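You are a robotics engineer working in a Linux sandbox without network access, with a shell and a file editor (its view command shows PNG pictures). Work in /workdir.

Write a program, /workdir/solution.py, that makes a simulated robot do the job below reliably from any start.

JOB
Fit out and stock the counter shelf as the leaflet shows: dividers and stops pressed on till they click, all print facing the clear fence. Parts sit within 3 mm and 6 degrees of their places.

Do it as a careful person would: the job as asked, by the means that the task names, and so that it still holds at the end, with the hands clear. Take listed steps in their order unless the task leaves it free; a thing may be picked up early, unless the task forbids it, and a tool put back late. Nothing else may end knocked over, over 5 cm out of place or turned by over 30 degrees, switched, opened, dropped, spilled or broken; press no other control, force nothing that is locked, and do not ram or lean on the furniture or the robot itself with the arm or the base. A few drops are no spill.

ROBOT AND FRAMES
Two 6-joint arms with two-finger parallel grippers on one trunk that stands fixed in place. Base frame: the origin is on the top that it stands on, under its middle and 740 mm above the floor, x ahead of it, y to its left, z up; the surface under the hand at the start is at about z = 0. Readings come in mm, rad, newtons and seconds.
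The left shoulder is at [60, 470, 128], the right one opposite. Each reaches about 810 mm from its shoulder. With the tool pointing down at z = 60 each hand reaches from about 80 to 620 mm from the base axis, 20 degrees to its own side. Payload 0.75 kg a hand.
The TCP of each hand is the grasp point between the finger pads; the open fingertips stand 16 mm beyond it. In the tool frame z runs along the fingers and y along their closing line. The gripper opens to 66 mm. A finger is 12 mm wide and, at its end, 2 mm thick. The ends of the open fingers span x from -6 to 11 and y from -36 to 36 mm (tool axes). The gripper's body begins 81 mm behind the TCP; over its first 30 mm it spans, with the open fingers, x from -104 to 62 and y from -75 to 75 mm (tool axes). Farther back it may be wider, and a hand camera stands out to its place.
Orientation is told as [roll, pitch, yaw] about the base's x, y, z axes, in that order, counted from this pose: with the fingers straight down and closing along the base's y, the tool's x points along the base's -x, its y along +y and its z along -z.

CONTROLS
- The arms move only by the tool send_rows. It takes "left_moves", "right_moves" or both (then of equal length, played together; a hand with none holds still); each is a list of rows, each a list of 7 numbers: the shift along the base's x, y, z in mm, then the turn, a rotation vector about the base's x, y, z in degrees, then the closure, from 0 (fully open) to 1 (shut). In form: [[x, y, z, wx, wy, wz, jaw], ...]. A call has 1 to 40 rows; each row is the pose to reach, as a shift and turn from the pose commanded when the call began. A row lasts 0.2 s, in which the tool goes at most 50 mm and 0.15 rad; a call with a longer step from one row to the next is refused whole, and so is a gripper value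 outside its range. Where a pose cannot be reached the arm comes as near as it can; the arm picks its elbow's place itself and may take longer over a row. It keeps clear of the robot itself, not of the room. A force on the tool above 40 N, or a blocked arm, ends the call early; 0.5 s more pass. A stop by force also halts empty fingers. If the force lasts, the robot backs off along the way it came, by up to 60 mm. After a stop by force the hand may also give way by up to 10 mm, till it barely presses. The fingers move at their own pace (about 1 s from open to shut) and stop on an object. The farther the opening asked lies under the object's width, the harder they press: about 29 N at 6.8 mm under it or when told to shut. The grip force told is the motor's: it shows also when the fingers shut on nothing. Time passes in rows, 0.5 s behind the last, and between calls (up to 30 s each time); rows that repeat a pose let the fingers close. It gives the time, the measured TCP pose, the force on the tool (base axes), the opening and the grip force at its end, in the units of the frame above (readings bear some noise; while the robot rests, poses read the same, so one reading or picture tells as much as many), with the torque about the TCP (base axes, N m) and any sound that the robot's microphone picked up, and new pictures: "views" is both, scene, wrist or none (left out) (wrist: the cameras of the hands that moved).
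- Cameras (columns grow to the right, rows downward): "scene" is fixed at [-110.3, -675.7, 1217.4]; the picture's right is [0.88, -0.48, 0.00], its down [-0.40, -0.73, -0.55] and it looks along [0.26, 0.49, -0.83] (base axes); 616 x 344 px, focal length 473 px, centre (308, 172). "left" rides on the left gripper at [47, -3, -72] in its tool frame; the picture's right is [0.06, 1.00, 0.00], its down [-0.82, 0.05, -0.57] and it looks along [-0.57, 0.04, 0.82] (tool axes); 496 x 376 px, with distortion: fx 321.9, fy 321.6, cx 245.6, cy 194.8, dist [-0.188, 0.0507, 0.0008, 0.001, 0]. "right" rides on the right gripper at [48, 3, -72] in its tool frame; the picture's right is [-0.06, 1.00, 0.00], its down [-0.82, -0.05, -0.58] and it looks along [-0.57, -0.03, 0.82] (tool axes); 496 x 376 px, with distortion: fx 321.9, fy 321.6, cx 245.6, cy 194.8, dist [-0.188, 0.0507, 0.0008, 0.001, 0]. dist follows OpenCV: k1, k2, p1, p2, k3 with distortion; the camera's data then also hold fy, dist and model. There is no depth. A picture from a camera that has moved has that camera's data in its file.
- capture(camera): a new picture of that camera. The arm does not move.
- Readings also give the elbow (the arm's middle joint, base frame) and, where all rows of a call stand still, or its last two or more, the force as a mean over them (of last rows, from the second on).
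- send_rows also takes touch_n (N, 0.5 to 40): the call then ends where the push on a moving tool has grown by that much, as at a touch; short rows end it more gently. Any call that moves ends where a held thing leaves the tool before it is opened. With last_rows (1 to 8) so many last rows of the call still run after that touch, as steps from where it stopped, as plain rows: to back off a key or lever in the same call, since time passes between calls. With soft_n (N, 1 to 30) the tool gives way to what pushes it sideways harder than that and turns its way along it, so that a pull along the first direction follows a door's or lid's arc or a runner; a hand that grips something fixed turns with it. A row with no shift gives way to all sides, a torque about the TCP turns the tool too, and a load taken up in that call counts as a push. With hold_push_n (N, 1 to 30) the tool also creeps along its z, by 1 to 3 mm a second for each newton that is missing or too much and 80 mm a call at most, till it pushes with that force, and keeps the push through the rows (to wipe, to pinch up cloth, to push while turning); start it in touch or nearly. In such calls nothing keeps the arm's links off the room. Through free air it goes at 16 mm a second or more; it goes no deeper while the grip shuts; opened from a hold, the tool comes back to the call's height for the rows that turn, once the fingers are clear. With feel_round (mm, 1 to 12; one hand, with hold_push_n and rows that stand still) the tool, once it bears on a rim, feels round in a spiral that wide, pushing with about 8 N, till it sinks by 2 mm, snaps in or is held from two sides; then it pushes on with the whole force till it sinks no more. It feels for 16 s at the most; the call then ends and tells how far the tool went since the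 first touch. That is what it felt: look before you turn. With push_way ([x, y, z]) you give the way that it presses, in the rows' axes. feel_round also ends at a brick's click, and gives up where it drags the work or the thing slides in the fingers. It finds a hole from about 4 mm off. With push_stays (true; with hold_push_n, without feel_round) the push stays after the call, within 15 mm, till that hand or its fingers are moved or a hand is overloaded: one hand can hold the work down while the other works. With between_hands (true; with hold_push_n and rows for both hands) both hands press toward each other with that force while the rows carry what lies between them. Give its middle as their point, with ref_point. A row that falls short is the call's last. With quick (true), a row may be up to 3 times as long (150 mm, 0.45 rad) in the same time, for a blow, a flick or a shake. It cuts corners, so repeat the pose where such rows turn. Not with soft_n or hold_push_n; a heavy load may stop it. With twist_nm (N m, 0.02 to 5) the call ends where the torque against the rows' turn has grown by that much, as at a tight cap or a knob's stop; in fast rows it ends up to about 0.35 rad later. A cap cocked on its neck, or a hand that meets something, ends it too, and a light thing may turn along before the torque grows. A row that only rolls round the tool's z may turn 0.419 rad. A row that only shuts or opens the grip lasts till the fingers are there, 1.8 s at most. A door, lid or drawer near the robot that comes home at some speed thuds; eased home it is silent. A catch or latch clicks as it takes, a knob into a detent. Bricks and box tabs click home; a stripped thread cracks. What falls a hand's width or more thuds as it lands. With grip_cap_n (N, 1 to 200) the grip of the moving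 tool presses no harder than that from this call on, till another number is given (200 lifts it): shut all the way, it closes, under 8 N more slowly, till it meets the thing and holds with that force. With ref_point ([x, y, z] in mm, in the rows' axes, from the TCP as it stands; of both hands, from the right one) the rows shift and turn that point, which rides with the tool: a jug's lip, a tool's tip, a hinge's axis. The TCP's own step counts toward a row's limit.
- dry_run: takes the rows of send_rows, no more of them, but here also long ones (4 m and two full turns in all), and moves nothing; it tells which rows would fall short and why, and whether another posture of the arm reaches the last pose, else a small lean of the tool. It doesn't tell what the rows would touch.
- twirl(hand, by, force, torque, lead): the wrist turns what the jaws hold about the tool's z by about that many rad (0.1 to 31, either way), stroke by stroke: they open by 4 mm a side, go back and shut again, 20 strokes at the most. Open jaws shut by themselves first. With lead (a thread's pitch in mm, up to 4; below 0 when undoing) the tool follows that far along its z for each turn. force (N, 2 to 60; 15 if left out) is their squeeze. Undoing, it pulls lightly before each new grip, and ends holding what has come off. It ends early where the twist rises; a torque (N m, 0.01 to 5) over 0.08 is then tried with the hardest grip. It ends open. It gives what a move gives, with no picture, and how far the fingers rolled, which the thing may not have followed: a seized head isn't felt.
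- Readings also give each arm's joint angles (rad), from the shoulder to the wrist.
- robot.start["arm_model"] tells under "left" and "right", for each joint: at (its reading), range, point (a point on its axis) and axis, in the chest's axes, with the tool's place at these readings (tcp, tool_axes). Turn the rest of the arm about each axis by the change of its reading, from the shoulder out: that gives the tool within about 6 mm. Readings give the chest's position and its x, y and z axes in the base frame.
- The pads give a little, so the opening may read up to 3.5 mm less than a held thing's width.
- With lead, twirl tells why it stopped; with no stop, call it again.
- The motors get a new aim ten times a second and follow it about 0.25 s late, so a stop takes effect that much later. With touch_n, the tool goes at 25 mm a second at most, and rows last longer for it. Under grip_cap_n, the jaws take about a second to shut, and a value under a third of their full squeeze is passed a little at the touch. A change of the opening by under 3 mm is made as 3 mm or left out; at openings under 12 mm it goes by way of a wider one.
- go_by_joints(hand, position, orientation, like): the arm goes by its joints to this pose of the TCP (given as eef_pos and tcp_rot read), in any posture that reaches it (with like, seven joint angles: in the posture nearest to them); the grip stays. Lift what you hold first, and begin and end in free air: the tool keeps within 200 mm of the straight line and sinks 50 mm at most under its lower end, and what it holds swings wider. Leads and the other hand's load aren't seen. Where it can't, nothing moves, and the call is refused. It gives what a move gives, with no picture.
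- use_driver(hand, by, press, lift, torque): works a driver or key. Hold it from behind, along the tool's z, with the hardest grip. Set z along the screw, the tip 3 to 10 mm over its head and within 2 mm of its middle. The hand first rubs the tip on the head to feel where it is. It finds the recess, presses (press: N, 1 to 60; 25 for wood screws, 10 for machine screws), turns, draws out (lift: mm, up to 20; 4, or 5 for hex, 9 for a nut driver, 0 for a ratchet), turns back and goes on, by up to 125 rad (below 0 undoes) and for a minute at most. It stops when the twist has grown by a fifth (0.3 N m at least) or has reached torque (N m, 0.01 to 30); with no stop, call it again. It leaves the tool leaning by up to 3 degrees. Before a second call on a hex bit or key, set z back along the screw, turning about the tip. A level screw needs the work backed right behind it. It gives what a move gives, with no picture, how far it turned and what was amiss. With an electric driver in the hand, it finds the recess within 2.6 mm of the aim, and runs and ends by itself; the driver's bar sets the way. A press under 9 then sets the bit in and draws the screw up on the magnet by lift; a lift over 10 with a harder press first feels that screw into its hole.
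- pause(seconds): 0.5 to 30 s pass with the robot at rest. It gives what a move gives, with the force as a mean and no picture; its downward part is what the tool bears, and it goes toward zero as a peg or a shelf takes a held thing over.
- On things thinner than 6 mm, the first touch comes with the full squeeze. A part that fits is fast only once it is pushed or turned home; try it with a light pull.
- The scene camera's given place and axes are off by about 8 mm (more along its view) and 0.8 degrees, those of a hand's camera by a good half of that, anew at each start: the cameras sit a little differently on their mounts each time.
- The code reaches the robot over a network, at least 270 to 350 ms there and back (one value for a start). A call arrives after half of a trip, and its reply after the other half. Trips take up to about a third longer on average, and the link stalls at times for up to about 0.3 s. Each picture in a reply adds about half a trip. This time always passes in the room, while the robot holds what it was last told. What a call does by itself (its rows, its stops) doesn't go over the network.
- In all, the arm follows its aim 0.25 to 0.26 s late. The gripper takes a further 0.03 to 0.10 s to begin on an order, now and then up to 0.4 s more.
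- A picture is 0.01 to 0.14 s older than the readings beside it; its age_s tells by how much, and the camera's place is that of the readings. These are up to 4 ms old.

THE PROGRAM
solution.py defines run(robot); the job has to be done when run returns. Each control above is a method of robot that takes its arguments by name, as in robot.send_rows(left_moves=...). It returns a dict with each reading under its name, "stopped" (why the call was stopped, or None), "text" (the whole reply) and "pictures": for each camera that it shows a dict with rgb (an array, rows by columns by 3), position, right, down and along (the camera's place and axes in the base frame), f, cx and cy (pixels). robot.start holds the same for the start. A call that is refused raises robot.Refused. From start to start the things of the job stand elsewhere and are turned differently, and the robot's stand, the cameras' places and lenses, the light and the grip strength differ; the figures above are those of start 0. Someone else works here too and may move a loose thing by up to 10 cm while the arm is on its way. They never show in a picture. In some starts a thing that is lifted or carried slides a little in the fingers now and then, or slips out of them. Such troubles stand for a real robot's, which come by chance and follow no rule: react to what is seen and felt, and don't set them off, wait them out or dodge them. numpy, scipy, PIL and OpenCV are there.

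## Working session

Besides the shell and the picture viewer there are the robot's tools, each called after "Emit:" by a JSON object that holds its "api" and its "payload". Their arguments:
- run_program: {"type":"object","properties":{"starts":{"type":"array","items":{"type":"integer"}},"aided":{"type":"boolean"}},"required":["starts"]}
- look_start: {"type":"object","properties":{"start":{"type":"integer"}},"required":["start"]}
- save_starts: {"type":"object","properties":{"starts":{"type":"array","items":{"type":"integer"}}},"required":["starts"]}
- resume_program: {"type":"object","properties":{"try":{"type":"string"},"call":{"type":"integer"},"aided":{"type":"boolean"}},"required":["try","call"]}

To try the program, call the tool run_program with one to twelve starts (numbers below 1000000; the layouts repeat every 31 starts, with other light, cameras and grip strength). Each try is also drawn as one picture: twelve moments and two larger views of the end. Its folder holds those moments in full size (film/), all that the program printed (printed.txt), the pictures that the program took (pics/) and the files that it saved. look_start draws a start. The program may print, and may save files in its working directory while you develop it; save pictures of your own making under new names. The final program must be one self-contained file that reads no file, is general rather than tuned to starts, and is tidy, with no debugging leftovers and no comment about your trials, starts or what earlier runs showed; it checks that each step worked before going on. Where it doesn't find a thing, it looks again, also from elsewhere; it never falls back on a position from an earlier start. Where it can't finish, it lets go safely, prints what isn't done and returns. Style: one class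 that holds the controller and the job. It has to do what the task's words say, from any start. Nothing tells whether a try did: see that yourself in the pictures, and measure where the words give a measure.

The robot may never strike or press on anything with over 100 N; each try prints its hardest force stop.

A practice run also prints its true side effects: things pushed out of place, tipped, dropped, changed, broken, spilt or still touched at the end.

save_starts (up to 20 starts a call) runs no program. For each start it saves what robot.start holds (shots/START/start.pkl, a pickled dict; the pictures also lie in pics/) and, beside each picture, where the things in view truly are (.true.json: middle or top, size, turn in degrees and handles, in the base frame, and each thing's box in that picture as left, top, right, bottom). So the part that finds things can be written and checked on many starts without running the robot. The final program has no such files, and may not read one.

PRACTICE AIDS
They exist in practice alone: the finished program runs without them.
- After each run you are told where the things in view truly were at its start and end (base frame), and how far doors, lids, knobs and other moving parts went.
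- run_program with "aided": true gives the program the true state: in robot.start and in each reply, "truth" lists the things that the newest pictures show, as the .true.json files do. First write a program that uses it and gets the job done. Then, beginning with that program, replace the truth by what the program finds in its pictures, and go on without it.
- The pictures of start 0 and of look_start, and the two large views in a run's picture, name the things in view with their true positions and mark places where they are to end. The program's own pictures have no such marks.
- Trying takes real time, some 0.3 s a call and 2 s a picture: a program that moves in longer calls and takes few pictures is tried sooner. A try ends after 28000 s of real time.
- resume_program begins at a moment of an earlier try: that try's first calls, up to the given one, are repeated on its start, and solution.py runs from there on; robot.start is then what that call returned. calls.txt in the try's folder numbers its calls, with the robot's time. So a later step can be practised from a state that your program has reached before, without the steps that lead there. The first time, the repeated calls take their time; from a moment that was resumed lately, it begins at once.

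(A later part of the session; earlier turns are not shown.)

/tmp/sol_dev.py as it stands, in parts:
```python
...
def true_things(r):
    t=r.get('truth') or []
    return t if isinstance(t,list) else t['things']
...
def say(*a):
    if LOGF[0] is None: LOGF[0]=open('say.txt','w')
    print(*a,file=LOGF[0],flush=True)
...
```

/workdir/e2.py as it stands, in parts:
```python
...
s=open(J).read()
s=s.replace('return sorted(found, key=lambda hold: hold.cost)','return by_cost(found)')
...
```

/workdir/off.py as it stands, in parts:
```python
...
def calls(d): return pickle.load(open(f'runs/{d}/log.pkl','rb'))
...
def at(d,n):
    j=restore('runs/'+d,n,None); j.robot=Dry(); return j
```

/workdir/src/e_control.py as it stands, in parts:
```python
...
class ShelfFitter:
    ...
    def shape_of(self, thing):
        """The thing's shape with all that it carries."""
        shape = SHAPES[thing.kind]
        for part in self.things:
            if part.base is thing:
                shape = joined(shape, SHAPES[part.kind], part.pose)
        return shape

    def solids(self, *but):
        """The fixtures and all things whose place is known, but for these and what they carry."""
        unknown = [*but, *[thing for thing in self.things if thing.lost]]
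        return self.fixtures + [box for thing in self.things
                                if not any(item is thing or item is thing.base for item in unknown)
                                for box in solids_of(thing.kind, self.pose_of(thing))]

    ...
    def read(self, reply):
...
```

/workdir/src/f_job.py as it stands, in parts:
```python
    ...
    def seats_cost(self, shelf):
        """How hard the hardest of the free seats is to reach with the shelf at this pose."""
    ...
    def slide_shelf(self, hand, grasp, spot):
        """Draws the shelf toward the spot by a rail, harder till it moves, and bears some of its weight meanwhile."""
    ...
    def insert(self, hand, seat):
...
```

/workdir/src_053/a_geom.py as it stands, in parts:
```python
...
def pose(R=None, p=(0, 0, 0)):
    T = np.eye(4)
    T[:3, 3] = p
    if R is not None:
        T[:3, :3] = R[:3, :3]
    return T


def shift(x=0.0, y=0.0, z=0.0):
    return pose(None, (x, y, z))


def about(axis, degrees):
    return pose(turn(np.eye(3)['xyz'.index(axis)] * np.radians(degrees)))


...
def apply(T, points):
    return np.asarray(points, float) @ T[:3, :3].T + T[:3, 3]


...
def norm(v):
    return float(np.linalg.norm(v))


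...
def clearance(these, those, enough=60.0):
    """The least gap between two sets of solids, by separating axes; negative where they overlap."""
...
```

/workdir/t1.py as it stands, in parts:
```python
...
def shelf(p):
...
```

```bash
cd /workdir && sed -n 243,287p src/f_job.py; cat dev/main.py; cat acc.py; grep -n "SHELF_LEEWAY\|HEADER_Y" src/*.py
```

```text
        self.carry(hand, thing, self.take_hold(hand, thing, grasp))
        require(self.glide(hand, shift(z=RISE) @ self.pose_of(hand), 8) and self.grips(hand),
                f'the {thing.kind} was not lifted')
        if thing.kind in PANELS:
            self.glide(hand, shift(z=RISE) @ self.pose_of(hand))

    def slide_shelf(self, hand, grasp, spot):
        """Draws the shelf toward the spot by a rail, harder till it moves, and bears some of its weight meanwhile."""
        self.take_hold(hand, self.shelf, grasp)
        self.unslid.append(self.shelf.pose)
        start, way, gone, force = self.pose_of(hand), (spot - self.shelf.pose)[:3, 3] * (1, 1, 0), 0.0, 10
        for _ in range(30):
            q = nearest_joints(hand.arm, shift(*gone * unit(way)) @ start, hand.q, np.inf)
            push = force * unit(way) + 7 * UP
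            if not self.send(hand, [q + hand.lead + push @ jacobian_at(hand.arm, q, TIP)[:3] / 1000 / STIFFNESS] * 2):
                break
            last, gone = gone, (self.pose_of(hand) - start)[:3, 3] @ unit(way)
            force += .4 * (5 - (gone - last))
            if gone > norm(way) - 5 or force > 33:
                break
        self.shelf.pose = shift(*gone * unit(way)) @ self.shelf.pose
        self.let_go(hand, UP * RISE)
        self.expect(self.capture(hand), self.shelf)

    def look_at_load(self, hand, views):
        """Corrects the pose of what the hand holds by these views, the first of which is its own."""
        thing = hand.held
        require(self.grips(hand), f'the {thing.kind} has left the fingers')
        for scale, tries in ((.25, 4), (1, 12), (3, 40))[len(views) > 1:]:
            if self.refit(views, thing, IN_HAND * (scale, 1, scale, 1, scale, 1), tries):
                break
        hand.grasp = held_grasp(hand.grasp, thing.pose)

    def hand_over(self, giver, hold):
        thing, taker, grasp = giver.held, hold.hand, hold.grasp
        meeting = next(self.meetings(thing, Record(hand=giver, grasp=giver.grasp), hold), None)
        require(meeting is not None, f'the hands cannot meet at the {thing.kind}')
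        self.approach(giver, meeting @ giver.grasp.pose, 0)
        self.look_at_load(giver, [self.capture(giver)])
        self.look_at_panel(giver)
        self.set_opening(taker, grasp.opening)
        spread = PANEL_EDGE_ON if thing.kind in PANELS else IN_OTHER_HAND
        for move, back in ((self.travel, 1.5 * RISE), (self.glide, .8 * RISE)):
            require(move(taker, self.pose_of(thing) @ grasp.pose @ shift(z=-back)), f'no path to the held {thing.kind}')
            require(self.refit([self.capture(taker)], thing, spread, 14), f'the held {thing.kind} is not seen')
import traceback, os, functools
def fmt(a):
    if isinstance(a,Record):
        if hasattr(a,'arm'): return a.name
        if hasattr(a,'kind'): return a.kind
        if hasattr(a,'rgb'): return f'view{getattr(a,"n","")}'
        if hasattr(a,'tips'): return f'g(x{a.tips[0]:.0f} c{a.cost:.1f})'
        if hasattr(a,'first'): return f'way({a.cost:.1f} '+' > '.join(h.hand.name+fmt(h.grasp) for h in (a.first,a.last) if h)+(' meet' if a.last and a.last.hand is not a.first.hand else '')+(' spot'+fmt(a.spot) if a.spot is not None else '')+')'
        return '?'
    if isinstance(a,np.ndarray): return str(a[:3,3].round().astype(int)) if a.shape==(4,4) else ''
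    if callable(a) or isinstance(a,(list,tuple)): return ''
    return str(a)
def instrument(j,rec,stop_at=None):
    depth=[0]; t0=time.time()
    def truth_of(th):
        T=true_things(rec.calls[-1][2]); S=[t for t in T if t['name']=='counter shelf']; P=[t for t in T if KIND.get(t['name'])==th.kind]
        if not S or not P: return ''
        c=apply(j.pose_of(th),SHAPES[th.kind].middle); t=min(P,key=lambda t:norm(c-t['centre']))
        return f'true {apply(inverse(true_pose(S[0])),t["centre"])} yaw {(t["yaw"]-S[0]["yaw"]+180)%360-180:.0f} tilt {t.get("tilt")}'
    def wrap(name,before=True):
        f=getattr(j,name)
        def g(*a,**k):
            if before: say('  '*depth[0]+f'{name}('+' '.join(map(fmt,a))+f') #{len(rec.calls)-1+rec.base} t{j.reply["t"]:.0f} r{time.time()-t0:.0f}')
            depth[0]+=1
            try: r=f(*a,**k)
            except RuntimeError as e:
                if not hasattr(e,'told'): e.told=1; say('  '*depth[0]+'TROUBLE',e)
                raise
            finally: depth[0]-=1
            x=''
            if name=='register': x=f' {last[0].score:.2f}/{last[0].count}'
            if name=='sits_right': x=f' {(inverse(j.shelf.pose)@j.pose_of(a[0])-a[1])[:3,3]} '+truth_of(a[0])
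            if not before or (r is not None): say('  '*depth[0]+f'{name}('+('' if before else ' '.join(map(fmt,a)))+') -> '+fmt(r)+x)
            return r
        setattr(j,name,g)
    for n in ('survey','pick_up','hand_over','set_down','slide_shelf','insert','recover','search_again','read_print','review','put_down'): wrap(n)
    for n in ('plan','enter','push_home','sits_right','register'): wrap(n,False)
    cap=j.capture
    def capture(hand):
        v=cap(hand); v.n=rec.npic; v.truth=true_things(rec.calls[-1][2]); return v
    j.capture=capture
    last=[None]; bf=best_fit
    allf=[]
    def best_fit_(*a,**k): last[0]=bf(*a,**k); allf.append(last[0]); return last[0]
    globals()['best_fit']=best_fit_
    rf=j.refit
    def refit(views,thing,spread,tries=8):
        view=views[0]; T=j.pose_of(thing); shape=j.shape_of(thing); bl=j.solids(thing); del allf[:]; r=rf(views,thing,spread,tries); f=max(allf,key=lambda f:f.score); alt=' alt'+str([round(float(x.score),2) for x in allf]) if allf[1:] else ''; d=difference(f.pose@shift(*shape.middle),T@shift(*shape.middle))
        if VERBOSE or not r: say('  '*depth[0]+f'refit {thing.kind} v{view.n}{view.hand.name[0]} {f.score:.2f}/{f.count}',d[:3],np.degrees(d[3:]),alt+('' if r else 'FAILED'))
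        im=view.__dict__.setdefault('im',view.rgb[...,::-1].copy())
        for p in project(view,apply(f.pose,shape.points[visible_samples(view,shape,f.pose,bl)]))[0]: cv2.circle(im,tuple(np.round(p).astype(int).tolist()),0,(0,255,255) if r else (0,0,255),-1)
        cv2.imwrite(f'v{view.n}.jpg',im,[1,92]); return r
    j.refit=refit
    snd=j.send
    def send(hand,aims,**o):
        r=snd(hand,aims,**o); x=j.reply
        if not r or x.get('heard'): say('  '*depth[0]+'send',hand.name,r,x['stopped'],x.get('heard'),hand.force,'OOR' if 'out of reach' in x['text'] else '',f'#{len(rec.calls)-1+rec.base}')
        return r
    j.send=send
    ms=j.measure
    def measure(hand,w):
        dump(j,f'm{rec.npic+1}.pkl',rec) if KEEP else 0
        ms(hand,w); th=hand.held; rel=inverse(j.shelf.pose)@j.pose_of(th); s=''
        s=truth_of(th)
        W=w; w=W[-1] if W else None
        for w in W:
            im=w.rgb[...,::-1].copy()
            for it in (th,j.shelf):
                sh=j.shape_of(it); Tt=j.pose_of(it)
                for p in project(w,apply(Tt,sh.points[visible_samples(w,sh,Tt,j.solids(it))]))[0]: cv2.circle(im,tuple(np.round(p).astype(int).tolist()),0,(0,255,255),-1)
            cv2.imwrite(f'v{w.n}.jpg',im,[1,92])
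        say('  '*depth[0]+'measure',fmt(w) if w else None,apply(rel,SHAPES[th.kind].middle),np.degrees(turn_vector(rel)),s)
    j.measure=measure
    lp=j.look_at_panel
    def look_at_panel(hand):
        lp(hand); th=hand.held
        if th.kind in PANELS: rel=inverse(j.shelf.pose)@j.pose_of(th); say('  '*depth[0]+'panel',apply(rel,SHAPES[th.kind].middle),f'tilt {np.degrees(np.arccos(rel[2,2])):.1f}',truth_of(th))
    j.look_at_panel=look_at_panel
    for n in ('glide','press','settle'):
        def mk(n):
            f=getattr(j,n)
            def g(hand,*a,**k):
                n0=len(rec.calls); r=f(hand,*a,**k)
                if hand.held and VERBOSE:
                    rel=inverse(j.shelf.pose)@j.pose_of(hand.held); seat=min(PLACES[hand.held.kind],key=lambda s:abs(s[0,3]-rel[0,3])); d=rel[:3,3]-seat[:3,3]
                    if norm(d)<32: say('  '*depth[0]+n,a[1:] if n=='press' else len(rec.calls)-n0,d,f'yaw {(heading(rel)-heading(seat)+90)%180-90:.2f} F',hand.force)
                return r
            setattr(j,n,g)
        mk(n)
    pe=print_evidence
    def pe_(views,kind,T,bl):
        r=pe(views,kind,T,bl); say('  '*depth[0]+f'print {kind} {r:.2f}'); return r
    globals()['print_evidence']=pe_
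    hn=hunt
    def hunt_(kind,shape,views,spot,known,solids):
        t1=time.time(); name=f'hunt{views[0].n}.pkl'
        pickle.dump((kind,shape,[Record(**{**vars(v),'slopes':None,'tints':None,'im':None,'hand':Record(table=v.hand.table)}) for v in views],spot,known,solids),open(name,'wb'))
        fits=hn(kind,shape,views,spot,known,solids)
        say('  '*depth[0]+'hunt',name,kind,spot,f'{time.time()-t1:.0f}s',[(apply(f.pose,SHAPES[kind].middle).round().tolist(),int(np.degrees(np.arccos(min(1,f.pose[2,2])))),round(f.score,2),f.count) for f in fits[:3]],'TRUE',[(t['centre'],t['tilt']) for t in views[-1].truth if KIND.get(t['name'])==kind and norm((t['centre']-spot)[:2])<220])
        return fits
    globals()['hunt']=hunt_
    adv=j.advance
    def advance(kind):
        n=len(rec.calls)-1+rec.base; say(f'== {kind} #{n}'); dump(j,f'state{n}.pkl',rec); return adv(kind)
    j.advance=advance
VERBOSE=True; KEEP=True
def dump(j,name,rec):
    if not os.path.exists('views.pkl'):
        for v in j.views: v.slopes=v.tints=None
        pickle.dump([{**vars(v),'hand':v.hand.name} for v in j.views],open('views.pkl','wb'))
    pickle.dump(({k:v for k,v in vars(j).items() if k not in('robot','reply','views') and not callable(v)},rec.npic),open(name,'wb'))
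def restore(d,n,robot):
    j=ShelfFitter.__new__(ShelfFitter); st,npic=pickle.load(open(f'{d}/state{n}.pkl','rb')); vars(j).update({'permitted':{},'attempt':None,'setbacks':[],'unslid':[],'popped':False,**st}); j.robot=robot
    for t in j.things: vars(t).setdefault('trail',[]); vars(t).setdefault('searches',0)
    j.views=[Record(**{**v,'hand':j.hands[v['hand']=='right']}) for v in pickle.load(open(f'{d}/views.pkl','rb'))]
    if robot is not None: robot.base=n; robot.npic=npic; j.read(robot.start)
    return j
def run(robot):
    rec=Rec(robot); rec.base=0
    try:
        if RESUME: j=restore('/workdir/runs/'+RESUME[0],RESUME[1],rec); j.survey=lambda:None
        else: j=ShelfFitter(rec)
        instrument(j,rec)
        if ONLY: STEPS[:]=[s for s in STEPS if s[0] in ONLY]
        j.work()
        say('END',{k:len(j.free_seats(k)) for k in PLACES if j.free_seats(k)},len(rec.calls),rec.npic,j.reply['t'],__import__('resource').getrusage(0).ru_maxrss//1024,'MB')
    except Exception: say(traceback.format_exc()); print("CRASH")
    finally: rec.save()
import sys,glob
from off import *
np.set_printoptions(precision=1)
errs=[]
for d in sorted(sum([glob.glob(f'runs/{a}*') for a in sys.argv[1:]],[])):
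    try: C=calls(d[5:])
    except Exception: continue
    last={}
    for n,k,r in C:
        for t in true_things(r): last[t['name']]=t
    if 'counter shelf' not in last: continue
    S=true_pose(last['counter shelf']); out=[]
    for name,kind in KIND.items():
        if kind in PRINTED or kind=='fence':
            t=last[name]; e=apply(inverse(S),t['centre'])-apply(PLACES[kind][0],SHAPES[kind].middle); y=(t['yaw']-last['counter shelf']['yaw']+90)%180-90 if kind=='fence' else (t['yaw']-last['counter shelf']['yaw']+180)%360-180
            out.append(f'{kind} {e[:2]} {y:.1f}'); errs.append((kind,*e,y))
    print(d[5:],' | '.join(out))
for kind in (*PRINTED,'fence'):
    e=np.array([x[1:] for x in errs if x[0]==kind and abs(x[3])<5]); print(kind,len(e),'mean',e.mean(0),'sd',e.std(0),'max',np.linalg.norm(e[:,:2],axis=1).max().round(1))
src/b_shapes.py:117:FENCE_Y, HEADER_Y, PACK_Y = -64.1, 66.4, -32.5
src/b_shapes.py:126:                        slot(HEADER_Y, 94.4, 6.4, DECK, 38, 90.9, 2.8, 5),
src/d_plan.py:11:    'header': [shift(0, HEADER_Y + .4, DECK)],
src/d_plan.py:38:SHELF_LEEWAY = 45.0
src/f_job.py:180:        spots = [[*self.unslid, self.shelf.pose][0] @ shift(*apply(about('z', degrees), (part * SHELF_LEEWAY, 0, 0)))
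```

```bash
cd /workdir && cat src/e_control.py
```

```text
# ---------------------------------------------------------------- the controller and the job

class ShelfFitter:
    def __init__(self, robot):
        self.robot, self.hands, self.clicked, self.popped, self.unslid = robot, [], False, False, []
        for name in HANDS:
            model = make_arm(robot.start['arm_model'][name], np.array(robot.start['chest position']))
            self.hands.append(Record(name=name, model=model, arm=model, errors=np.zeros(12), jaw=0.0,
                                     lead=np.zeros(6), held=None, grasp=None))
        self.read(robot.start)
        for hand in self.hands:
            hand.aim, hand.sight = hand.q.copy(), make_view(robot.start['pictures'][hand.name])
            hand.camera = inverse(self.pose_of(hand)) @ hand.sight.pose
        self.body = TRUNK + [solid(shift(*hand.model.points[1][:2]), (-a, -a, 0), (a, a, top))
                             for hand in self.hands for a, top in ((72, 12), (48, 165))]
        self.fixtures, self.views = self.body + UNSEEN_TABLE, []
        self.permitted, self.attempt, self.setbacks = {}, None, []
        self.shelf, self.holder = make_thing('shelf'), make_thing('holder')
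        self.things = [self.shelf, self.holder,
                       *[make_thing(kind, self.holder, T) for kind, T in RACKED.items()],
                       *[make_thing(kind) for kind in (*PACK_SIZES, *CLICKING) for _ in PLACES[kind]]]

    # ------------------------------------------------------------ where things are

    def other(self, hand):
        return self.hands[hand is self.hands[0]]

    def pose_of(self, item):
        """The pose of a hand's tool or of a thing."""
        if item is None:
            return np.eye(4)
        return forward(item.arm, item.q)[0] if hasattr(item, 'arm') else self.pose_of(item.base) @ item.pose

    def put(self, thing, T, base):
        thing.base, thing.pose = base, rigid(inverse(self.pose_of(base)) @ T)

    def lose(self, thing):
        self.put(thing, self.pose_of(thing), None)
        thing.lost, thing.home, thing.searches, thing.trail = True, False, 0, [thing.pose, *thing.trail[:1]]

    def shape_of(self, thing):
        """The thing's shape with all that it carries."""
        shape = SHAPES[thing.kind]
        for part in self.things:
            if part.base is thing:
                shape = joined(shape, SHAPES[part.kind], part.pose)
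        return shape

    def solids(self, *but):
        """The fixtures and all things whose place is known, but for these and what they carry."""
        unknown = [*but, *[thing for thing in self.things if thing.lost]]
        return self.fixtures + [box for thing in self.things
                                if not any(item is thing or item is thing.base for item in unknown)
                                for box in solids_of(thing.kind, self.pose_of(thing))]

    def solids_of_arm(self, hand):
        return arm_solids(hand.arm, hand.q, hand.opening)

    def floor(self):
        """The height that a travelling hand keeps: above all things whose place is unknown."""
        return max([FLOOR] + [self.shape_of(thing).high[2] + 12 for thing in self.things if thing.lost])

    # ------------------------------------------------------------ moving

    def read(self, reply):
        self.reply = reply
        self.clicked |= 'snap' in str(reply.get('heard'))
        self.popped |= 'pop' in str(reply.get('heard'))
        for hand in self.hands:
            R = Rotation.from_euler('xyz', reply[f'{hand.name}_tcp_rot']).as_matrix()
            q = np.array(reply[f'{hand.name}_joint angles'])[JOINTS]
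            T, J, _ = forward(hand.model, q)
            error = difference(pose(R, reply[f'{hand.name}_eef_pos']) @ DOWN, T) * POSE_WEIGHTS
            J = J * POSE_WEIGHTS[:, None]
            hand.q = q + np.linalg.solve(J.T @ J + 25 * np.eye(6), J.T @ error)
            hand.opening = reply[f'{hand.name}_opening']
            hand.force = np.array(reply[f'{hand.name}_contact_force'])

    def send(self, hand, aims, **options):
        """Commands these joint angles in turn. False if the arm was stopped."""
        aims = [np.r_[min(aim[0], WIDEST_SWING + .003), aim[1:]] for aim in aims]
        aims = [q for a, b in zip([hand.aim, *aims], aims) for q in spaced(hand.model, [a, b], 46)]
        for first in range(0, len(aims), 40):
            rows = rows_to(hand.model, hand.aim, aims[first:first + 40], hand.jaw)
            self.read(self.robot.send_rows(**{f'{hand.name}_moves': rows}, **options))
            hand.aim = aims[first + len(rows) - 1]
            if self.reply['stopped'] or ('out of reach' in self.reply['text'] and np.abs(hand.aim - hand.q).max() > .1):
                hand.aim = hand.q.copy()
                return False
        return True

    def permits(self, hand, q):
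        """Whether the robot lets the arm come down into this posture, with a little to spare."""
        way = [raised(hand.arm, q, height, pull) for height, pull in ((60, -30), (30, 3), (14, 3), (-3, 3))]
        if any(waypoint is None for waypoint in way):
            return False
        key = hand.name, *q.round(2)
        if key not in self.permitted:
            rows = rows_to(hand.model, hand.aim, [*spaced(hand.model, [hand.q, way[0]], 90), *way[1:]], hand.jaw)
            short = self.robot.dry_run(**{f'{hand.name}_moves': rows})['text'].split('(')[0]
            self.permitted[key] = not any(f' {len(rows) - back}' in short for back in range(3))
        return self.permitted[key]

    def follow(self, hand, waypoints, pace=40.0, **options):
        """Leads the joints along the waypoints, pace mm a row, with each aim ahead by the joint's dead band."""
        start, lead, aims = hand.q, hand.lead, []
        hand.aim, path = start + lead, spaced(hand.model, [start, *waypoints], pace)
        for before, q in zip([start, *path], path):
            lead = np.clip(lead + 8 * (q - before), -DEAD_BAND, DEAD_BAND)
            aims.append(q + lead)
        done = self.send(hand, aims + aims[-1:], **options)
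        slack = np.clip(hand.aim - hand.q, -.8 * DEAD_BAND, .8 * DEAD_BAND)
        stuck = (np.abs(hand.q - start) < .002) & (np.abs(path - start).max() < .3)
        hand.lead = np.where(stuck, slack, lead) if done else np.zeros(6)
        return done

    def glide(self, hand, goal, pace=12.0, **options):
        """Takes the tool to the goal in a straight line."""
        line = straight_line(hand.arm, hand.q, goal)
        return line is not None and self.follow(hand, line, pace, **options)

    def settle(self, hand, goal, point=TIP, within=FINE):
        """Trims the joints till the point, given in the tool's frame, lies at its goal. The wrist does most."""
        for _ in range(8):
            error = difference(goal @ shift(*point), self.pose_of(hand) @ shift(*point)) / within
            if np.abs(error).max() < 1:
                return True
            J = jacobian_at(hand.arm, hand.q, point) / np.array(within)[:, None]
            step = np.linalg.solve(J.T @ J + np.diag(1 / TRIM ** 2), J.T @ error)
            against = (step * hand.lead < 0) & (np.abs(step) < .35 * DEAD_BAND)
            step = np.linalg.solve(J.T @ J + np.diag(1 / TRIM ** 2 + 1e9 * against), J.T @ error)
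            if not self.follow(hand, [hand.q + step], 12) or norm(hand.force) > 14:
                return False
        return False

    def relax(self, hand):
        """Ends the push of a hand that bears on something."""
        self.send(hand, [hand.q + hand.lead])

    def set_opening(self, hand, opening, **options):
        if abs(hand.jaw - (1 - opening / FULL_OPENING)) > .005:
            hand.jaw = float(1 - opening / FULL_OPENING)
            self.send(hand, [hand.aim] * 2, **options)

    def travel(self, hand, goal):
        """Takes the hand round all obstacles to the goal, a pose or joint angles."""
        q = goal if goal.ndim == 1 else natural_joints(hand.arm, goal)
        solids = self.solids(hand) + self.solids_of_arm(self.other(hand))
        route = None if q is None else find_route(hand.arm, hand_solids(hand), hand.q, q, solids, self.floor())
        return route is not None and self.follow(hand, route)

    def park(self, hand):
        T = tool_pose((330, SIDE[hand.name] * 520, 330), 0)
        return norm(self.pose_of(hand)[:3, 3] - T[:3, 3]) < 40 or self.travel(hand, T)

    # ------------------------------------------------------------ looking

    def capture(self, hand):
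        view = make_view(self.robot.capture(camera=hand.name)['pictures'][hand.name])
        view.hand, view.q, view.others = hand, hand.q.copy(), self.solids_of_arm(self.other(hand))
        view.pose = self.pose_of(hand) @ hand.camera
        view.covered = finger_cover(view, self.pose_of(hand), hand.opening)
        return view

    def find_fingers(self, hand):
        """Measures where the open fingers stand before the hand's camera, by their outline alone."""
        view, T = self.capture(hand), self.pose_of(hand)
        view.rgb = np.maximum(view.rgb, np.uint8(min(1.5 * np.median(view.rgb[view.covered].max(1)), 70)))
        hand.sight.covered, view.covered = view.covered, np.zeros_like(view.covered)
        fit = best_fit([view], finger_edges(hand.opening), T, T, (7, 5, 9, .006, .006, .006), 30, WIDE)
        if fit.score > .7:
            hand.camera = inverse(fit.pose) @ T @ hand.camera
            hand.arm = corrected_arm(hand, hand.errors)
        return fit.score > .7

    def look_from(self, hand, poses):
        """A view from the first of these tool poses that the hand gets to, or None."""
        for T in poses:
            if self.travel(hand, T):
                return self.capture(hand)
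        return None

    def look_at(self, target, worth):
        """A view of the target by an empty hand, from where a picture would have the greatest worth; or None."""
        options = []
        for hand in self.hands:
            if hand.held is None:
                busy = self.solids_of_arm(self.other(hand)) if self.other(hand).held else []
                solids, gripper = np.array(self.solids() + busy), gripper_solids(FULL_OPENING)
                for azimuth, (elevation, distance) in OUTLOOKS:
                    q = natural_joints(hand.arm, looking_pose(hand, target, distance, azimuth, elevation))
                    room = None if q is None else arm_room(hand.arm, gripper, q, solids)
                    if room and room.gap > 35 and room.height > self.floor() - 10:
                        view = Record(**{**vars(hand.sight), 'pose': room.pose @ hand.camera, 'others': busy})
                        options.append((worth(view), hand, q))
        for value, hand, q in sorted(options, key=lambda option: -option[0])[:8]:
            if self.other(hand).held is None:
                self.park(self.other(hand))
            if value > 0 and self.travel(hand, q):
                self.set_opening(hand, FULL_OPENING)
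                return self.capture(hand)
        return None

    def refit(self, views, thing, spread, tries=8):
        """Corrects the thing's pose by the views. False if they don't show it near there."""
        T, shape = self.pose_of(thing), self.shape_of(thing)
        held = any(thing.base is hand for hand in self.hands)
        level = shift(*apply(T, SHAPES[thing.kind].middle)) @ about('z', heading(T))
        frame = self.pose_of(thing.base) @ shift(*TIP) if held else level
        guesses = [T] if thing.print_known else [T, *look_alikes(thing.kind, T)]
        fit = max((best_fit(views, shape, guess, frame, spread, tries, WIDE, self.solids(thing)) for guess in guesses),
                  key=lambda fit: fit.score)
        seen = fit.score > LEAST_SCORE and fit.count > 15
        if seen:
            self.put(thing, fit.pose, thing.base)
        return seen

    def register(self, view, thing):
        """Corrects the view's pose by a thing. False if it doesn't show the thing."""
        T = self.pose_of(thing)
        fit = best_fit([view], self.shape_of(thing), T, view.pose, 1.5 * TRUE_VIEW, 6, WIDE, self.solids(thing))
        seen = fit.score > LEAST_SCORE and fit.count > (100 if thing is self.shelf else 40)
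        if seen:
            view.pose = T @ inverse(fit.pose) @ view.pose
        return seen

    def sweep(self, hand, stations):
        """Views of the table from stations given as radius and azimuth about the shoulder, and the hand's roll."""
        views, side = [], SIDE[hand.name]
        for radius, azimuth, roll in stations:
            place = apply(on_table(*hand.model.points[1][:2], -side * azimuth), (radius, 0, 305))
            views.append(self.look_from(hand, [tool_pose(place, -side * (azimuth + roll))]))
        self.park(hand)
        return [view for view in views if view]

    # ------------------------------------------------------------ taking stock

    def survey(self):
        """Calibrates the hands and looks over the table."""
        for hand in self.hands:
            self.park(hand)
        for hand in self.hands:
            for yaw in (0, -60, 60):
                if self.travel(hand, tool_pose((300, SIDE[hand.name] * 400, 320), yaw * SIDE[hand.name])):
                    if self.find_fingers(hand):
                        break
            views = self.sweep(hand, SURVEY)
            hand.table = table_tint(views)
            self.views += views
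        if not self.calibrate():
            self.survey_again()
            require(self.calibrate(), 'the shelf was not found')
        self.fixtures = self.body + find_leaflets(self.views) + find_racks(self.views)
        self.find_lost(self.views)
        if any(thing.lost for thing in self.things):
            count = len(self.views)
            self.survey_again()
            self.find_lost(self.views)
            self.find_lost(self.views[count:])

    def survey_again(self):
        for hand in self.hands:
            self.park(self.other(hand))
            self.views += self.sweep(hand, SECOND_SURVEY)

    def calibrate(self):
        """Finds the shelf and, from how the cameras see it, the errors of both arms."""
        shape, trials = SHAPES['shelf'], []
        for _, place in likely_places('shelf', self.views, 1):
            for view, way in itertools.product(best_views(self.views, shape, place, [], 3), EITHER_WAY):
                trials.append((best_fit([view], shape, place @ way, view.pose, ROUGH_VIEW, 10, WIDE).score, place @ way))
        if not trials or max(score for score, _ in trials) < .55:
            return False
        shelf = max(trials, key=lambda trial: trial[0])[1]
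        for hand in self.hands:
            middle = shelf[:3, 3] + UP * DECK
            x, y, _ = middle - hand.model.points[1]
            for azimuth, elevation, distance in SHELF_VIEWS:
                azimuth = np.degrees(np.arctan2(y, x)) - SIDE[hand.name] * azimuth
                view = self.look_from(hand, [looking_pose(hand, middle, distance + more, azimuth, elevation - more / 8)
                                             for more in (0, 60, 130, 200)])
                self.views += [view] if view else []
            self.park(hand)
        sightings = {}
        for count, tries, spread in ((3, 12, ROUGH_VIEW), (6, 5, ROUGH_VIEW / 3), (14, 1, ROUGH_VIEW / 6)):
            for hand in self.hands:
                for view in best_views([v for v in self.views if v.hand is hand], shape, shelf, [], count):
                    if id(view) not in sightings:
                        fit = best_fit([view], shape, shelf, view.pose, spread, tries, WIDE[2 * (tries == 1):])
                        fit = fit_shape([view], shape, fit.pose, fit.pose, FREE, (3, 2))
                        if fit.score > .55 and fit.count > 300:
                            sightings[id(view)] = make_sighting(view, fit)
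            if not sightings:
                return False
            errors, shelf, _ = fit_errors(self.hands, list(sightings.values()), shelf)
            for hand, own in zip(self.hands, errors):
                hand.errors, hand.arm = own, corrected_arm(hand, own)
            for view in self.views:
                view.pose = forward(view.hand.arm, view.q)[0] @ view.hand.camera
        self.shelf.pose, self.shelf.lost = shelf, False
        return all(sum(s.hand is hand for s in sightings.values()) >= 3 for hand in self.hands)

    def accept(self, thing, T):
        """Gives a lost thing this pose if a close look bears that out."""
        thing.pose, thing.lost, thing.print_known = T, False, thing.kind not in PRINTED
        thing.lost = not self.inspect(thing)
        return not thing.lost

    def find_lost(self, views):
        """Places the lost things where the views suggest them on the table."""
        for kind in SEARCHES:
            alike = [thing for thing in self.things if thing.kind == kind]
            lost = [thing for thing in alike if thing.lost]
            for fit in search(kind, self.shape_of(lost[0]), views, 2 * len(alike) + 1, self.solids()) if lost else []:
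                taken = kind in PLACES and clearance(solids_of(kind, fit.pose), self.solids()) < -4
                if lost and fit.score > .25 and not taken and self.accept(lost[-1], fit.pose):
                    lost.pop()

    def view_of(self, thing, earlier=()):
        """A close view of the thing, from elsewhere than the earlier ones; or None."""
        T, shape, blockers = self.pose_of(thing), self.shape_of(thing), self.solids(thing)
        return self.look_at(apply(T, shape.middle), lambda view: view_worth(view, shape, T, blockers) * apart(view, earlier))

    def inspect(self, thing):
        """Takes a close look at the thing. False if it isn't there."""
        view = self.view_of(thing)
        return view is not None and self.refit([view], thing, spread_at(thing.kind, self.pose_of(thing)))

    def views_round(self, spot):
        """Three views from above that together show most of what lies round the spot."""
        (cells, odds), views = cells_round(spot, 36), []
        cells, shown, solids = cells + 15 * UP, np.zeros(len(cells)), self.solids()

        def showing(view):
            return in_sight(view, cells) & ~hidden(view.pose[:3, 3], cells, solids + view.others)

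        def worth(view):
            steep = -view.pose[2, 2] / norm(view.pose[:3, 3] - spot) ** .5
            return showing(view) @ (odds * .6 ** shown) * apart(view, views) * steep

        while len(views) < 3 and (view := self.look_at(spot, worth)):
            self.shelf.lost or self.register(view, self.shelf)
            views.append(view)
            shown += showing(view)
        return views

    def search_again(self, thing):
        """Looks for a lost thing: round where it was last, then farther along and off its way, and all over the table."""
        thing.searches += 1
        if not thing.trail or thing.searches % 4 == 3:
            for hand in self.hands:
                self.park(hand)
            return self.find_lost([view for hand in self.hands if hand.held is None
                                   for view in self.sweep(hand, SURVEY + SECOND_SURVEY)])
        last, first = [apply(T, SHAPES[thing.kind].middle) * (1, 1, 0) for T in (thing.trail[0], thing.trail[-1])]
        back = min(1, 30 / (1 + norm(first - last))) if thing.searches == 1 else CHANCE.random()
        spot = last + back * (first - last) + CHANCE.normal(size=3) * (40, 40, 0) * (thing.searches - 1) ** .5
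        views = self.views_round(spot)
        known = [(SHAPES[other.kind], self.pose_of(other), self.solids(other)) for other in self.things
                 if not other.lost and not getattr(other.base, 'lost', False)]
        fits = hunt(thing.kind, self.shape_of(thing), views, spot, known, self.solids()) if views else []
        guesses = [fit for fit in fits[:2] if fit.score > (.2 if SHAPES[thing.kind].colour else .5)]
        if thing.kind in PANELS:
            slots = self.holder.pose @ RACKED[thing.kind], self.shelf.pose @ PLACES[thing.kind][0]
            guesses += [Record(pose=shift(z=4) @ T, score=.5) for T in slots if norm(T[:3, 3] - last) < 90]
        return any(self.accept(thing, nearest_alike(thing.kind, guess.pose, thing.trail[0]))
                   for guess in sorted(guesses, key=lambda guess: -guess.score))

    def read_print(self, thing):
        """Looks at the thing's faces till it is sure of its front and its top, and turns its pose to suit."""
        kind, T, blockers, views = thing.kind, self.pose_of(thing), self.solids(thing), []

        def worth(view):
            way = view.pose[:3, 3] - apply(T, SHAPES[kind].middle)
            shown = len(face_points(view, kind, T, np.sign(way @ T[:3, 1]), blockers))
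            return shown * abs(way @ T[:3, 1]) * apart(view, views) / norm(way) ** 1.5

        for least_front, least_upright in ((.4, .1), (.4, .1), (.3, .05), (.25, 0)):
            views.append(self.look_at(apply(T, SHAPES[kind].high * (0, 0, .6)), worth))
            require(views[-1], f'the faces of the {kind} cannot be seen')
            self.expect(views[-1], thing)
            T = self.pose_of(thing)
            front = print_evidence(views, kind, T, blockers)
            upright = upright_evidence(views, kind, T, blockers) if kind in PACK_SIZES else 1
            if abs(front) > least_front and abs(upright) >= least_upright:
                self.put(thing, spun(kind, spun(kind, T, 'z', 180 * (front < 0)), 'y', 180 * (upright < -.05)), thing.base)
                thing.print_known = True
                return
        raise RuntimeError(f'the print on the {kind} cannot be made out')

    def expect(self, view, thing):
        """Corrects the pose of a thing that stands on the table, or of what it stands in; else that is lost."""
        whole = thing.base if thing.base is self.holder or thing.home else thing
        spread = PANEL_EDGE_ON if whole.kind in PANELS else spread_at(whole.kind, self.pose_of(whole))
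        if not self.refit([view], whole, spread):
            self.lose(whole)
        require(not whole.lost, f'the {whole.kind} is not where it was')
        if whole is self.holder and SHAPES[thing.kind].colour:
            self.refit([view], thing, IN_SLOT, 12)
```

```bash
cd /workdir && cat off.py | head -50; cat > q11.py <<'EOF'
import sys,glob,re
from off import *
np.set_printoptions(precision=1,suppress=True)
for d in sorted(glob.glob('runs/0[45]*_start*')):
    try: s=open(d+'/say.txt').read()
    except Exception: continue
    if 'slide_shelf' not in s: continue
    try: C=calls(d[5:])
    except Exception: continue
    P=[(t['centre'],t['yaw']) for n,k,r in C for t in true_things(r) if t['name']=='counter shelf']
    k=int(d.split('start')[1])
    print(d[5:],k%31,s.count('slide_shelf('),P[0],P[-1],round(float(norm(np.array(P[0][0])-P[-1][0])),1))
EOF
python3 q11.py
```

```text
exec(open('data.py').read())
exec(open('dev/log.py').read()); RESUME=ONLY=None; exec(open('dev/main.py').read())
def calls(d): return pickle.load(open(f'runs/{d}/log.pkl','rb'))
def view_of(j,C,n,base=0):
    """the view with picture number n; j's readings are set to that moment"""
    k=base
    for name,kw,r in C[1:]:
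        if name=='send_rows': j.read(r)
        if name=='capture':
            k+=1
            if k==n:
                j.robot=Replay(None); j.robot.next=r; v=ShelfFitter.capture(j,j.hands[kw['camera']=='right']); v.n=n; v.truth=true_things(r); return v
def crop(v,items,centre,r=45,s=6):
    im=cv2.resize(v.rgb[...,::-1],None,fx=s,fy=s,interpolation=cv2.INTER_CUBIC)
    for sh,T,bl in items:
        for p in project(v,apply(T,sh.points[visible_samples(v,sh,T,bl)]))[0]: cv2.circle(im,tuple(np.round((p+.5)*s-.5).astype(int).tolist()),1,(0,255,255),-1)
    c=project(v,np.array(centre,float))[0]; x,y=np.clip(c-r,0,(496-2*r,376-2*r)).astype(int)
    return im[y*s:(y+2*r)*s,x*s:(x+2*r)*s]
class Dry:
    Refused=KeyError
    def dry_run(s,**k): return {'text':'ok'}
def at(d,n):
    j=restore('runs/'+d,n,None); j.robot=Dry(); return j
041_start20 20 11 ([232.0, -112.0, 19.0], -14.0) ([235.0, -109.0, 19.0], -14.0) 4.2
041_start28 28 2 ([236.0, -50.0, 19.0], -12.0) ([225.0, -101.0, 19.0], -11.0) 52.2
042_start20 20 1 ([232.0, -112.0, 19.0], -14.0) ([281.0, -110.0, 19.0], -14.0) 49.0
044_start28 28 1 ([236.0, -50.0, 19.0], -12.0) ([279.0, -40.0, 19.0], -12.0) 44.1
045_start51 20 2 ([232.0, -112.0, 19.0], -14.0) ([274.0, -112.0, 19.0], -13.0) 42.0
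046_start51 20 1 ([232.0, -112.0, 19.0], -14.0) ([275.0, -108.0, 19.0], -13.0) 43.2
046_start82 20 1 ([232.0, -112.0, 19.0], -14.0) ([273.0, -107.0, 19.0], -14.0) 41.3
046_start90 28 1 ([236.0, -50.0, 19.0], -12.0) ([279.0, -43.0, 19.0], -12.0) 43.6
048_start105 12 1 ([170.0, -20.0, 19.0], 98.0) ([199.0, -27.0, 19.0], 100.0) 29.8
048_start113 20 1 ([232.0, -112.0, 19.0], -14.0) ([271.0, -95.0, 19.0], -14.0) 42.5
051_start121 28 1 ([236.0, -50.0, 19.0], -12.0) ([277.0, -39.0, 19.0], -13.0) 42.4
053_start136 12 1 ([170.0, -20.0, 19.0], 98.0) ([194.0, -27.0, 19.0], 99.0) 25.0
054_start144 20 1 ([232.0, -112.0, 19.0], -14.0) ([271.0, -90.0, 19.0], -14.0) 44.8
055_start152 28 1 ([236.0, -50.0, 19.0], -12.0) ([282.0, -38.0, 19.0], -12.0) 47.5
```

```bash
cd /workdir && grep -n "==\|slide_shelf\|TROUBLE\|shelf v" runs/055_start152/say.txt | head -60; cat > q12.py <<'EOF'
import sys,glob,re
from off import *
np.set_printoptions(precision=1,suppress=True)
for d in ('055_start152','054_start144','053_start136'):
    n=min(int(re.findall(r'state(\d+)',f)[0]) for f in glob.glob(f'runs/{d}/state*'))
    j=at(d,n); solids=np.array(j.solids(j.shelf)); print(d,j.seats_cost(j.shelf.pose))
    for L in (20,25,30,35,40,45):
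        c=[]
        for deg in range(0,360,20):
            for yaw in (0,):
                spot=j.shelf.pose@shift(*apply(about('z',deg),(L,0,0)))@about('z',yaw)
                if clearance(spot@j.shape_of(j.shelf).solids,solids)>8: c.append((round(j.seats_cost(spot),1),deg))
        print(L,sorted(c)[:5])
EOF
python3 q12.py; python3 - <<'EOF'
import sys; sys.path.insert(0,'/workdir')
import os; os.chdir('/workdir')
from off import *
C=calls('055_start152'); last=None
for i,(n,k,r) in enumerate(C):
    for t in true_things(r):
        if t['name']=='counter shelf' and (t['centre'],t['yaw'])!=last: last=(t['centre'],t['yaw']); print(i,last)
EOF
```

```text
13:== stop #104
15:slide_shelf(left g(x-24 c0.6) [281 -39   0]) #104 t265 r333
16:  refit shelf v48l 0.69/316 [ 0.2 -1.7  1.5] [ 0.3 -0.1 -0.1] 
17:  refit shelf v49l 0.69/330 [-0.1 -0.  -0.3] [0.3 0.  0.1] 
18:  refit shelf v50l 0.68/327 [1.2 3.7 0.1] [-0.1 -0.1 -0.4] 
19:== stop #131
29:  refit shelf v56r 0.64/277 [-0.9  2.9  0.6] [0.1 0.3 0.1] 
33:  refit shelf v58r 0.61/280 [-0.2  0.1 -0.2] [ 0.1 -0.2  0. ] 
47:== stop #219
57:  refit shelf v64r 0.77/152 [ 0.1 -1.3  0.2] [-0.2  0.2 -0.3] 
61:  refit shelf v66r 0.71/126 [ 0.3  1.  -0.1] [-0.4  0.1  0. ] 
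76:== stop #262
86:  refit shelf v72r 0.65/301 [-0.4 -0.3 -0.1] [ 0.3 -0.3  0.3] 
90:  refit shelf v74r 0.57/337 [ 0.4 -0.  -0.4] [ 0.4  0.8 -0. ] 
104:== divider #309
110:  refit shelf v77l 0.73/384 [ 1.3 -2.2 -0.9] [-0.6 -0.7 -0.2] 
114:  refit shelf v79l 0.68/256 [-0.1 -0.   0.2] [ 0.2 -0.   0.2] 
128:== divider #361
134:  refit shelf v82l 0.76/464 [-0.8  0.5  0.8] [-0.1 -0.1 -0.3] 
138:  refit shelf v84l 0.73/395 [-0.  -0.3 -0.4] [-0.6 -0.   0.2] 
157:  refit shelf v86l 0.73/405 [-0.4  0.2 -0.4] [ 0.2 -0.5  0. ] 
170:== divider #403
176:  refit shelf v89l 0.69/670 [ 0.5 -0.2  0.2] [ 0.4 -0.4  0.1] 
180:  refit shelf v91l 0.66/580 [-0.3 -0.2 -0.1] [ 0.  -0.1 -0. ] 
194:== divider #436
200:  refit shelf v94l 0.66/698 [0.2 0.2 0.4] [-0.2  0.2  0. ] 
204:  refit shelf v96l 0.64/526 [ 0.  -0.4 -0.1] [0.2 0.  0.1] 
221:== fence #472
229:  TROUBLE the fence was not lifted
239:== fence #497
245:  refit shelf v106r 0.67/419 [-1.   1.2 -1.3] [-0.6  0.1 -0. ] 
252:  refit shelf v109r 0.61/374 [-0.4  0.3 -0.1] [ 0.2 -0.4  0.1] 
262:    refit shelf v111r 0.35/284 [-0.6 -2.6 -0. ] [ 0.4 -0.6  1. ] FAILED
263:    TROUBLE the shelf is not where it was
267:    refit shelf v115l 0.71/1671 [ 0.6 -0.4  0.1] [-0.3  0.1 -0.1] 
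269:== fence #535
272:  refit shelf v116r 0.65/454 [-1.4 -0.3 -1.2] [-0.2  0.   0.3] 
279:  refit shelf v119r 0.65/412 [-0.3  0.2  0.4] [ 0.4 -0.3 -0. ] 
291:    refit shelf v121r 0.52/285 [-0.  -0.6  0.1] [-0.3 -0.2  0.1] 
300:== green #611
309:  refit shelf v127r 0.71/335 [0.8 1.4 0.8] [0.3 0.1 0. ] 
313:  refit shelf v129r 0.59/382 [-0.3  0.4  0.6] [-0.1 -0.1 -0.2] 
323:    refit shelf v131r 0.58/323 [-0.1  0.3 -0.3] [-0.1 -0.1  0.1] 
334:== red #691
347:  refit shelf v138l 0.72/1506 [ 0.3 -0.3 -0.5] [-0.   0.1 -0.4] 
358:    refit shelf v140l 0.72/1484 [-0.1  0.4  0.1] [-0.2  0.1  0. ] 
369:== blue #755
378:  refit shelf v147l 0.86/148 [ 2.1 -0.8 -1. ] [ 0.  -0.3  0.3] 
382:  refit shelf v149l 0.77/221 [-0.8 -0.1  0.4] [ 0.3 -0.5 -0.2] 
391:    refit shelf v151l 0.70/300 [-0.  -0.2  0.3] [-0.3 -0.  -0.1] 
415:== header #815
424:  refit shelf v160r 0.68/447 [-0.5  1.3  1.1] [ 0.2  0.5 -0. ] 
431:  refit shelf v164r 0.65/418 [-0.7 -0.5 -0.5] [-0.1  0.1 -0.1] 
445:    refit shelf v166r 0.65/420 [ 0.3 -0.2 -0.2] [ 0.1 -0.1  0.2] 
055_start152 48.0
20 [(np.float64(7.7), 20), (np.float64(7.9), 40), (np.float64(8.9), 0), (np.float64(9.0), 60), (np.float64(9.6), 340)]
25 [(np.float64(7.0), 20), (np.float64(7.1), 0), (np.float64(7.1), 40), (np.float64(7.3), 60), (np.float64(9.0), 340)]
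30 [(np.float64(5.4), 20), (np.float64(5.4), 40), (np.float64(6.0), 0), (np.float64(6.9), 60), (np.float64(7.5), 340)]
35 [(np.float64(4.2), 20), (np.float64(4.4), 40), (np.float64(5.4), 0), (np.float64(5.4), 60), (np.float64(7.1), 340)]
40 [(np.float64(4.0), 20), (np.float64(4.0), 40), (np.float64(4.1), 0), (np.float64(5.8), 340), (np.float64(9.1), 320)]
45 [(np.float64(2.8), 20), (np.float64(3.8), 0), (np.float64(5.4), 340), (np.float64(8.9), 320), (np.float64(22.4), 300)]
054_start144 48.0
20 [(48.0, 0), (48.0, 20), (48.0, 40), (48.0, 60), (48.0, 80)]
25 [(48.0, 0), (48.0, 20), (48.0, 40), (48.0, 60), (48.0, 80)]
30 [(np.float64(18.4), 20), (np.float64(18.7), 40), (48.0, 0), (48.0, 60), (48.0, 80)]
35 [(np.float64(12.4), 20), (np.float64(12.5), 40), (np.float64(17.0), 0), (np.float64(17.8), 60), (48.0, 80)]
40 [(np.float64(9.4), 20), (np.float64(9.4), 40), (np.float64(12.2), 0), (np.float64(12.4), 60), (48.0, 80)]
45 [(np.float64(8.4), 20), (np.float64(8.4), 40), (np.float64(9.5), 60), (np.float64(9.6), 0), (np.float64(18.6), 340)]
053_start136 48.0
20 [(np.float64(7.3), 240), (np.float64(7.5), 260), (np.float64(8.1), 220), (np.float64(8.7), 280), (np.float64(9.4), 200)]
25 [(np.float64(6.5), 240), (np.float64(6.9), 260), (np.float64(7.2), 220), (np.float64(7.2), 280), (np.float64(8.2), 200)]
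30 [(np.float64(5.8), 220), (np.float64(5.8), 240), (np.float64(5.8), 260), (np.float64(6.6), 280), (np.float64(7.2), 200)]
35 [(np.float64(4.5), 240), (np.float64(5.3), 220), (np.float64(5.8), 280), (np.float64(7.3), 300), (np.float64(10.6), 320)]
40 [(np.float64(4.4), 220), (np.float64(7.2), 300), (np.float64(9.9), 320), (48.0, 20)]
45 [(np.float64(6.0), 300), (np.float64(9.5), 320)]
0 ([236.0, -50.0, 19.0], -12.0)
119 ([238.0, -50.0, 19.0], -12.0)
120 ([239.0, -50.0, 19.0], -12.0)
121 ([248.0, -47.0, 19.0], -12.0)
122 ([257.0, -45.0, 19.0], -12.0)
123 ([259.0, -44.0, 19.0], -12.0)
124 ([265.0, -42.0, 19.0], -12.0)
126 ([273.0, -40.0, 19.0], -12.0)
127 ([281.0, -39.0, 19.0], -12.0)
128 ([282.0, -38.0, 19.0], -12.0)
```

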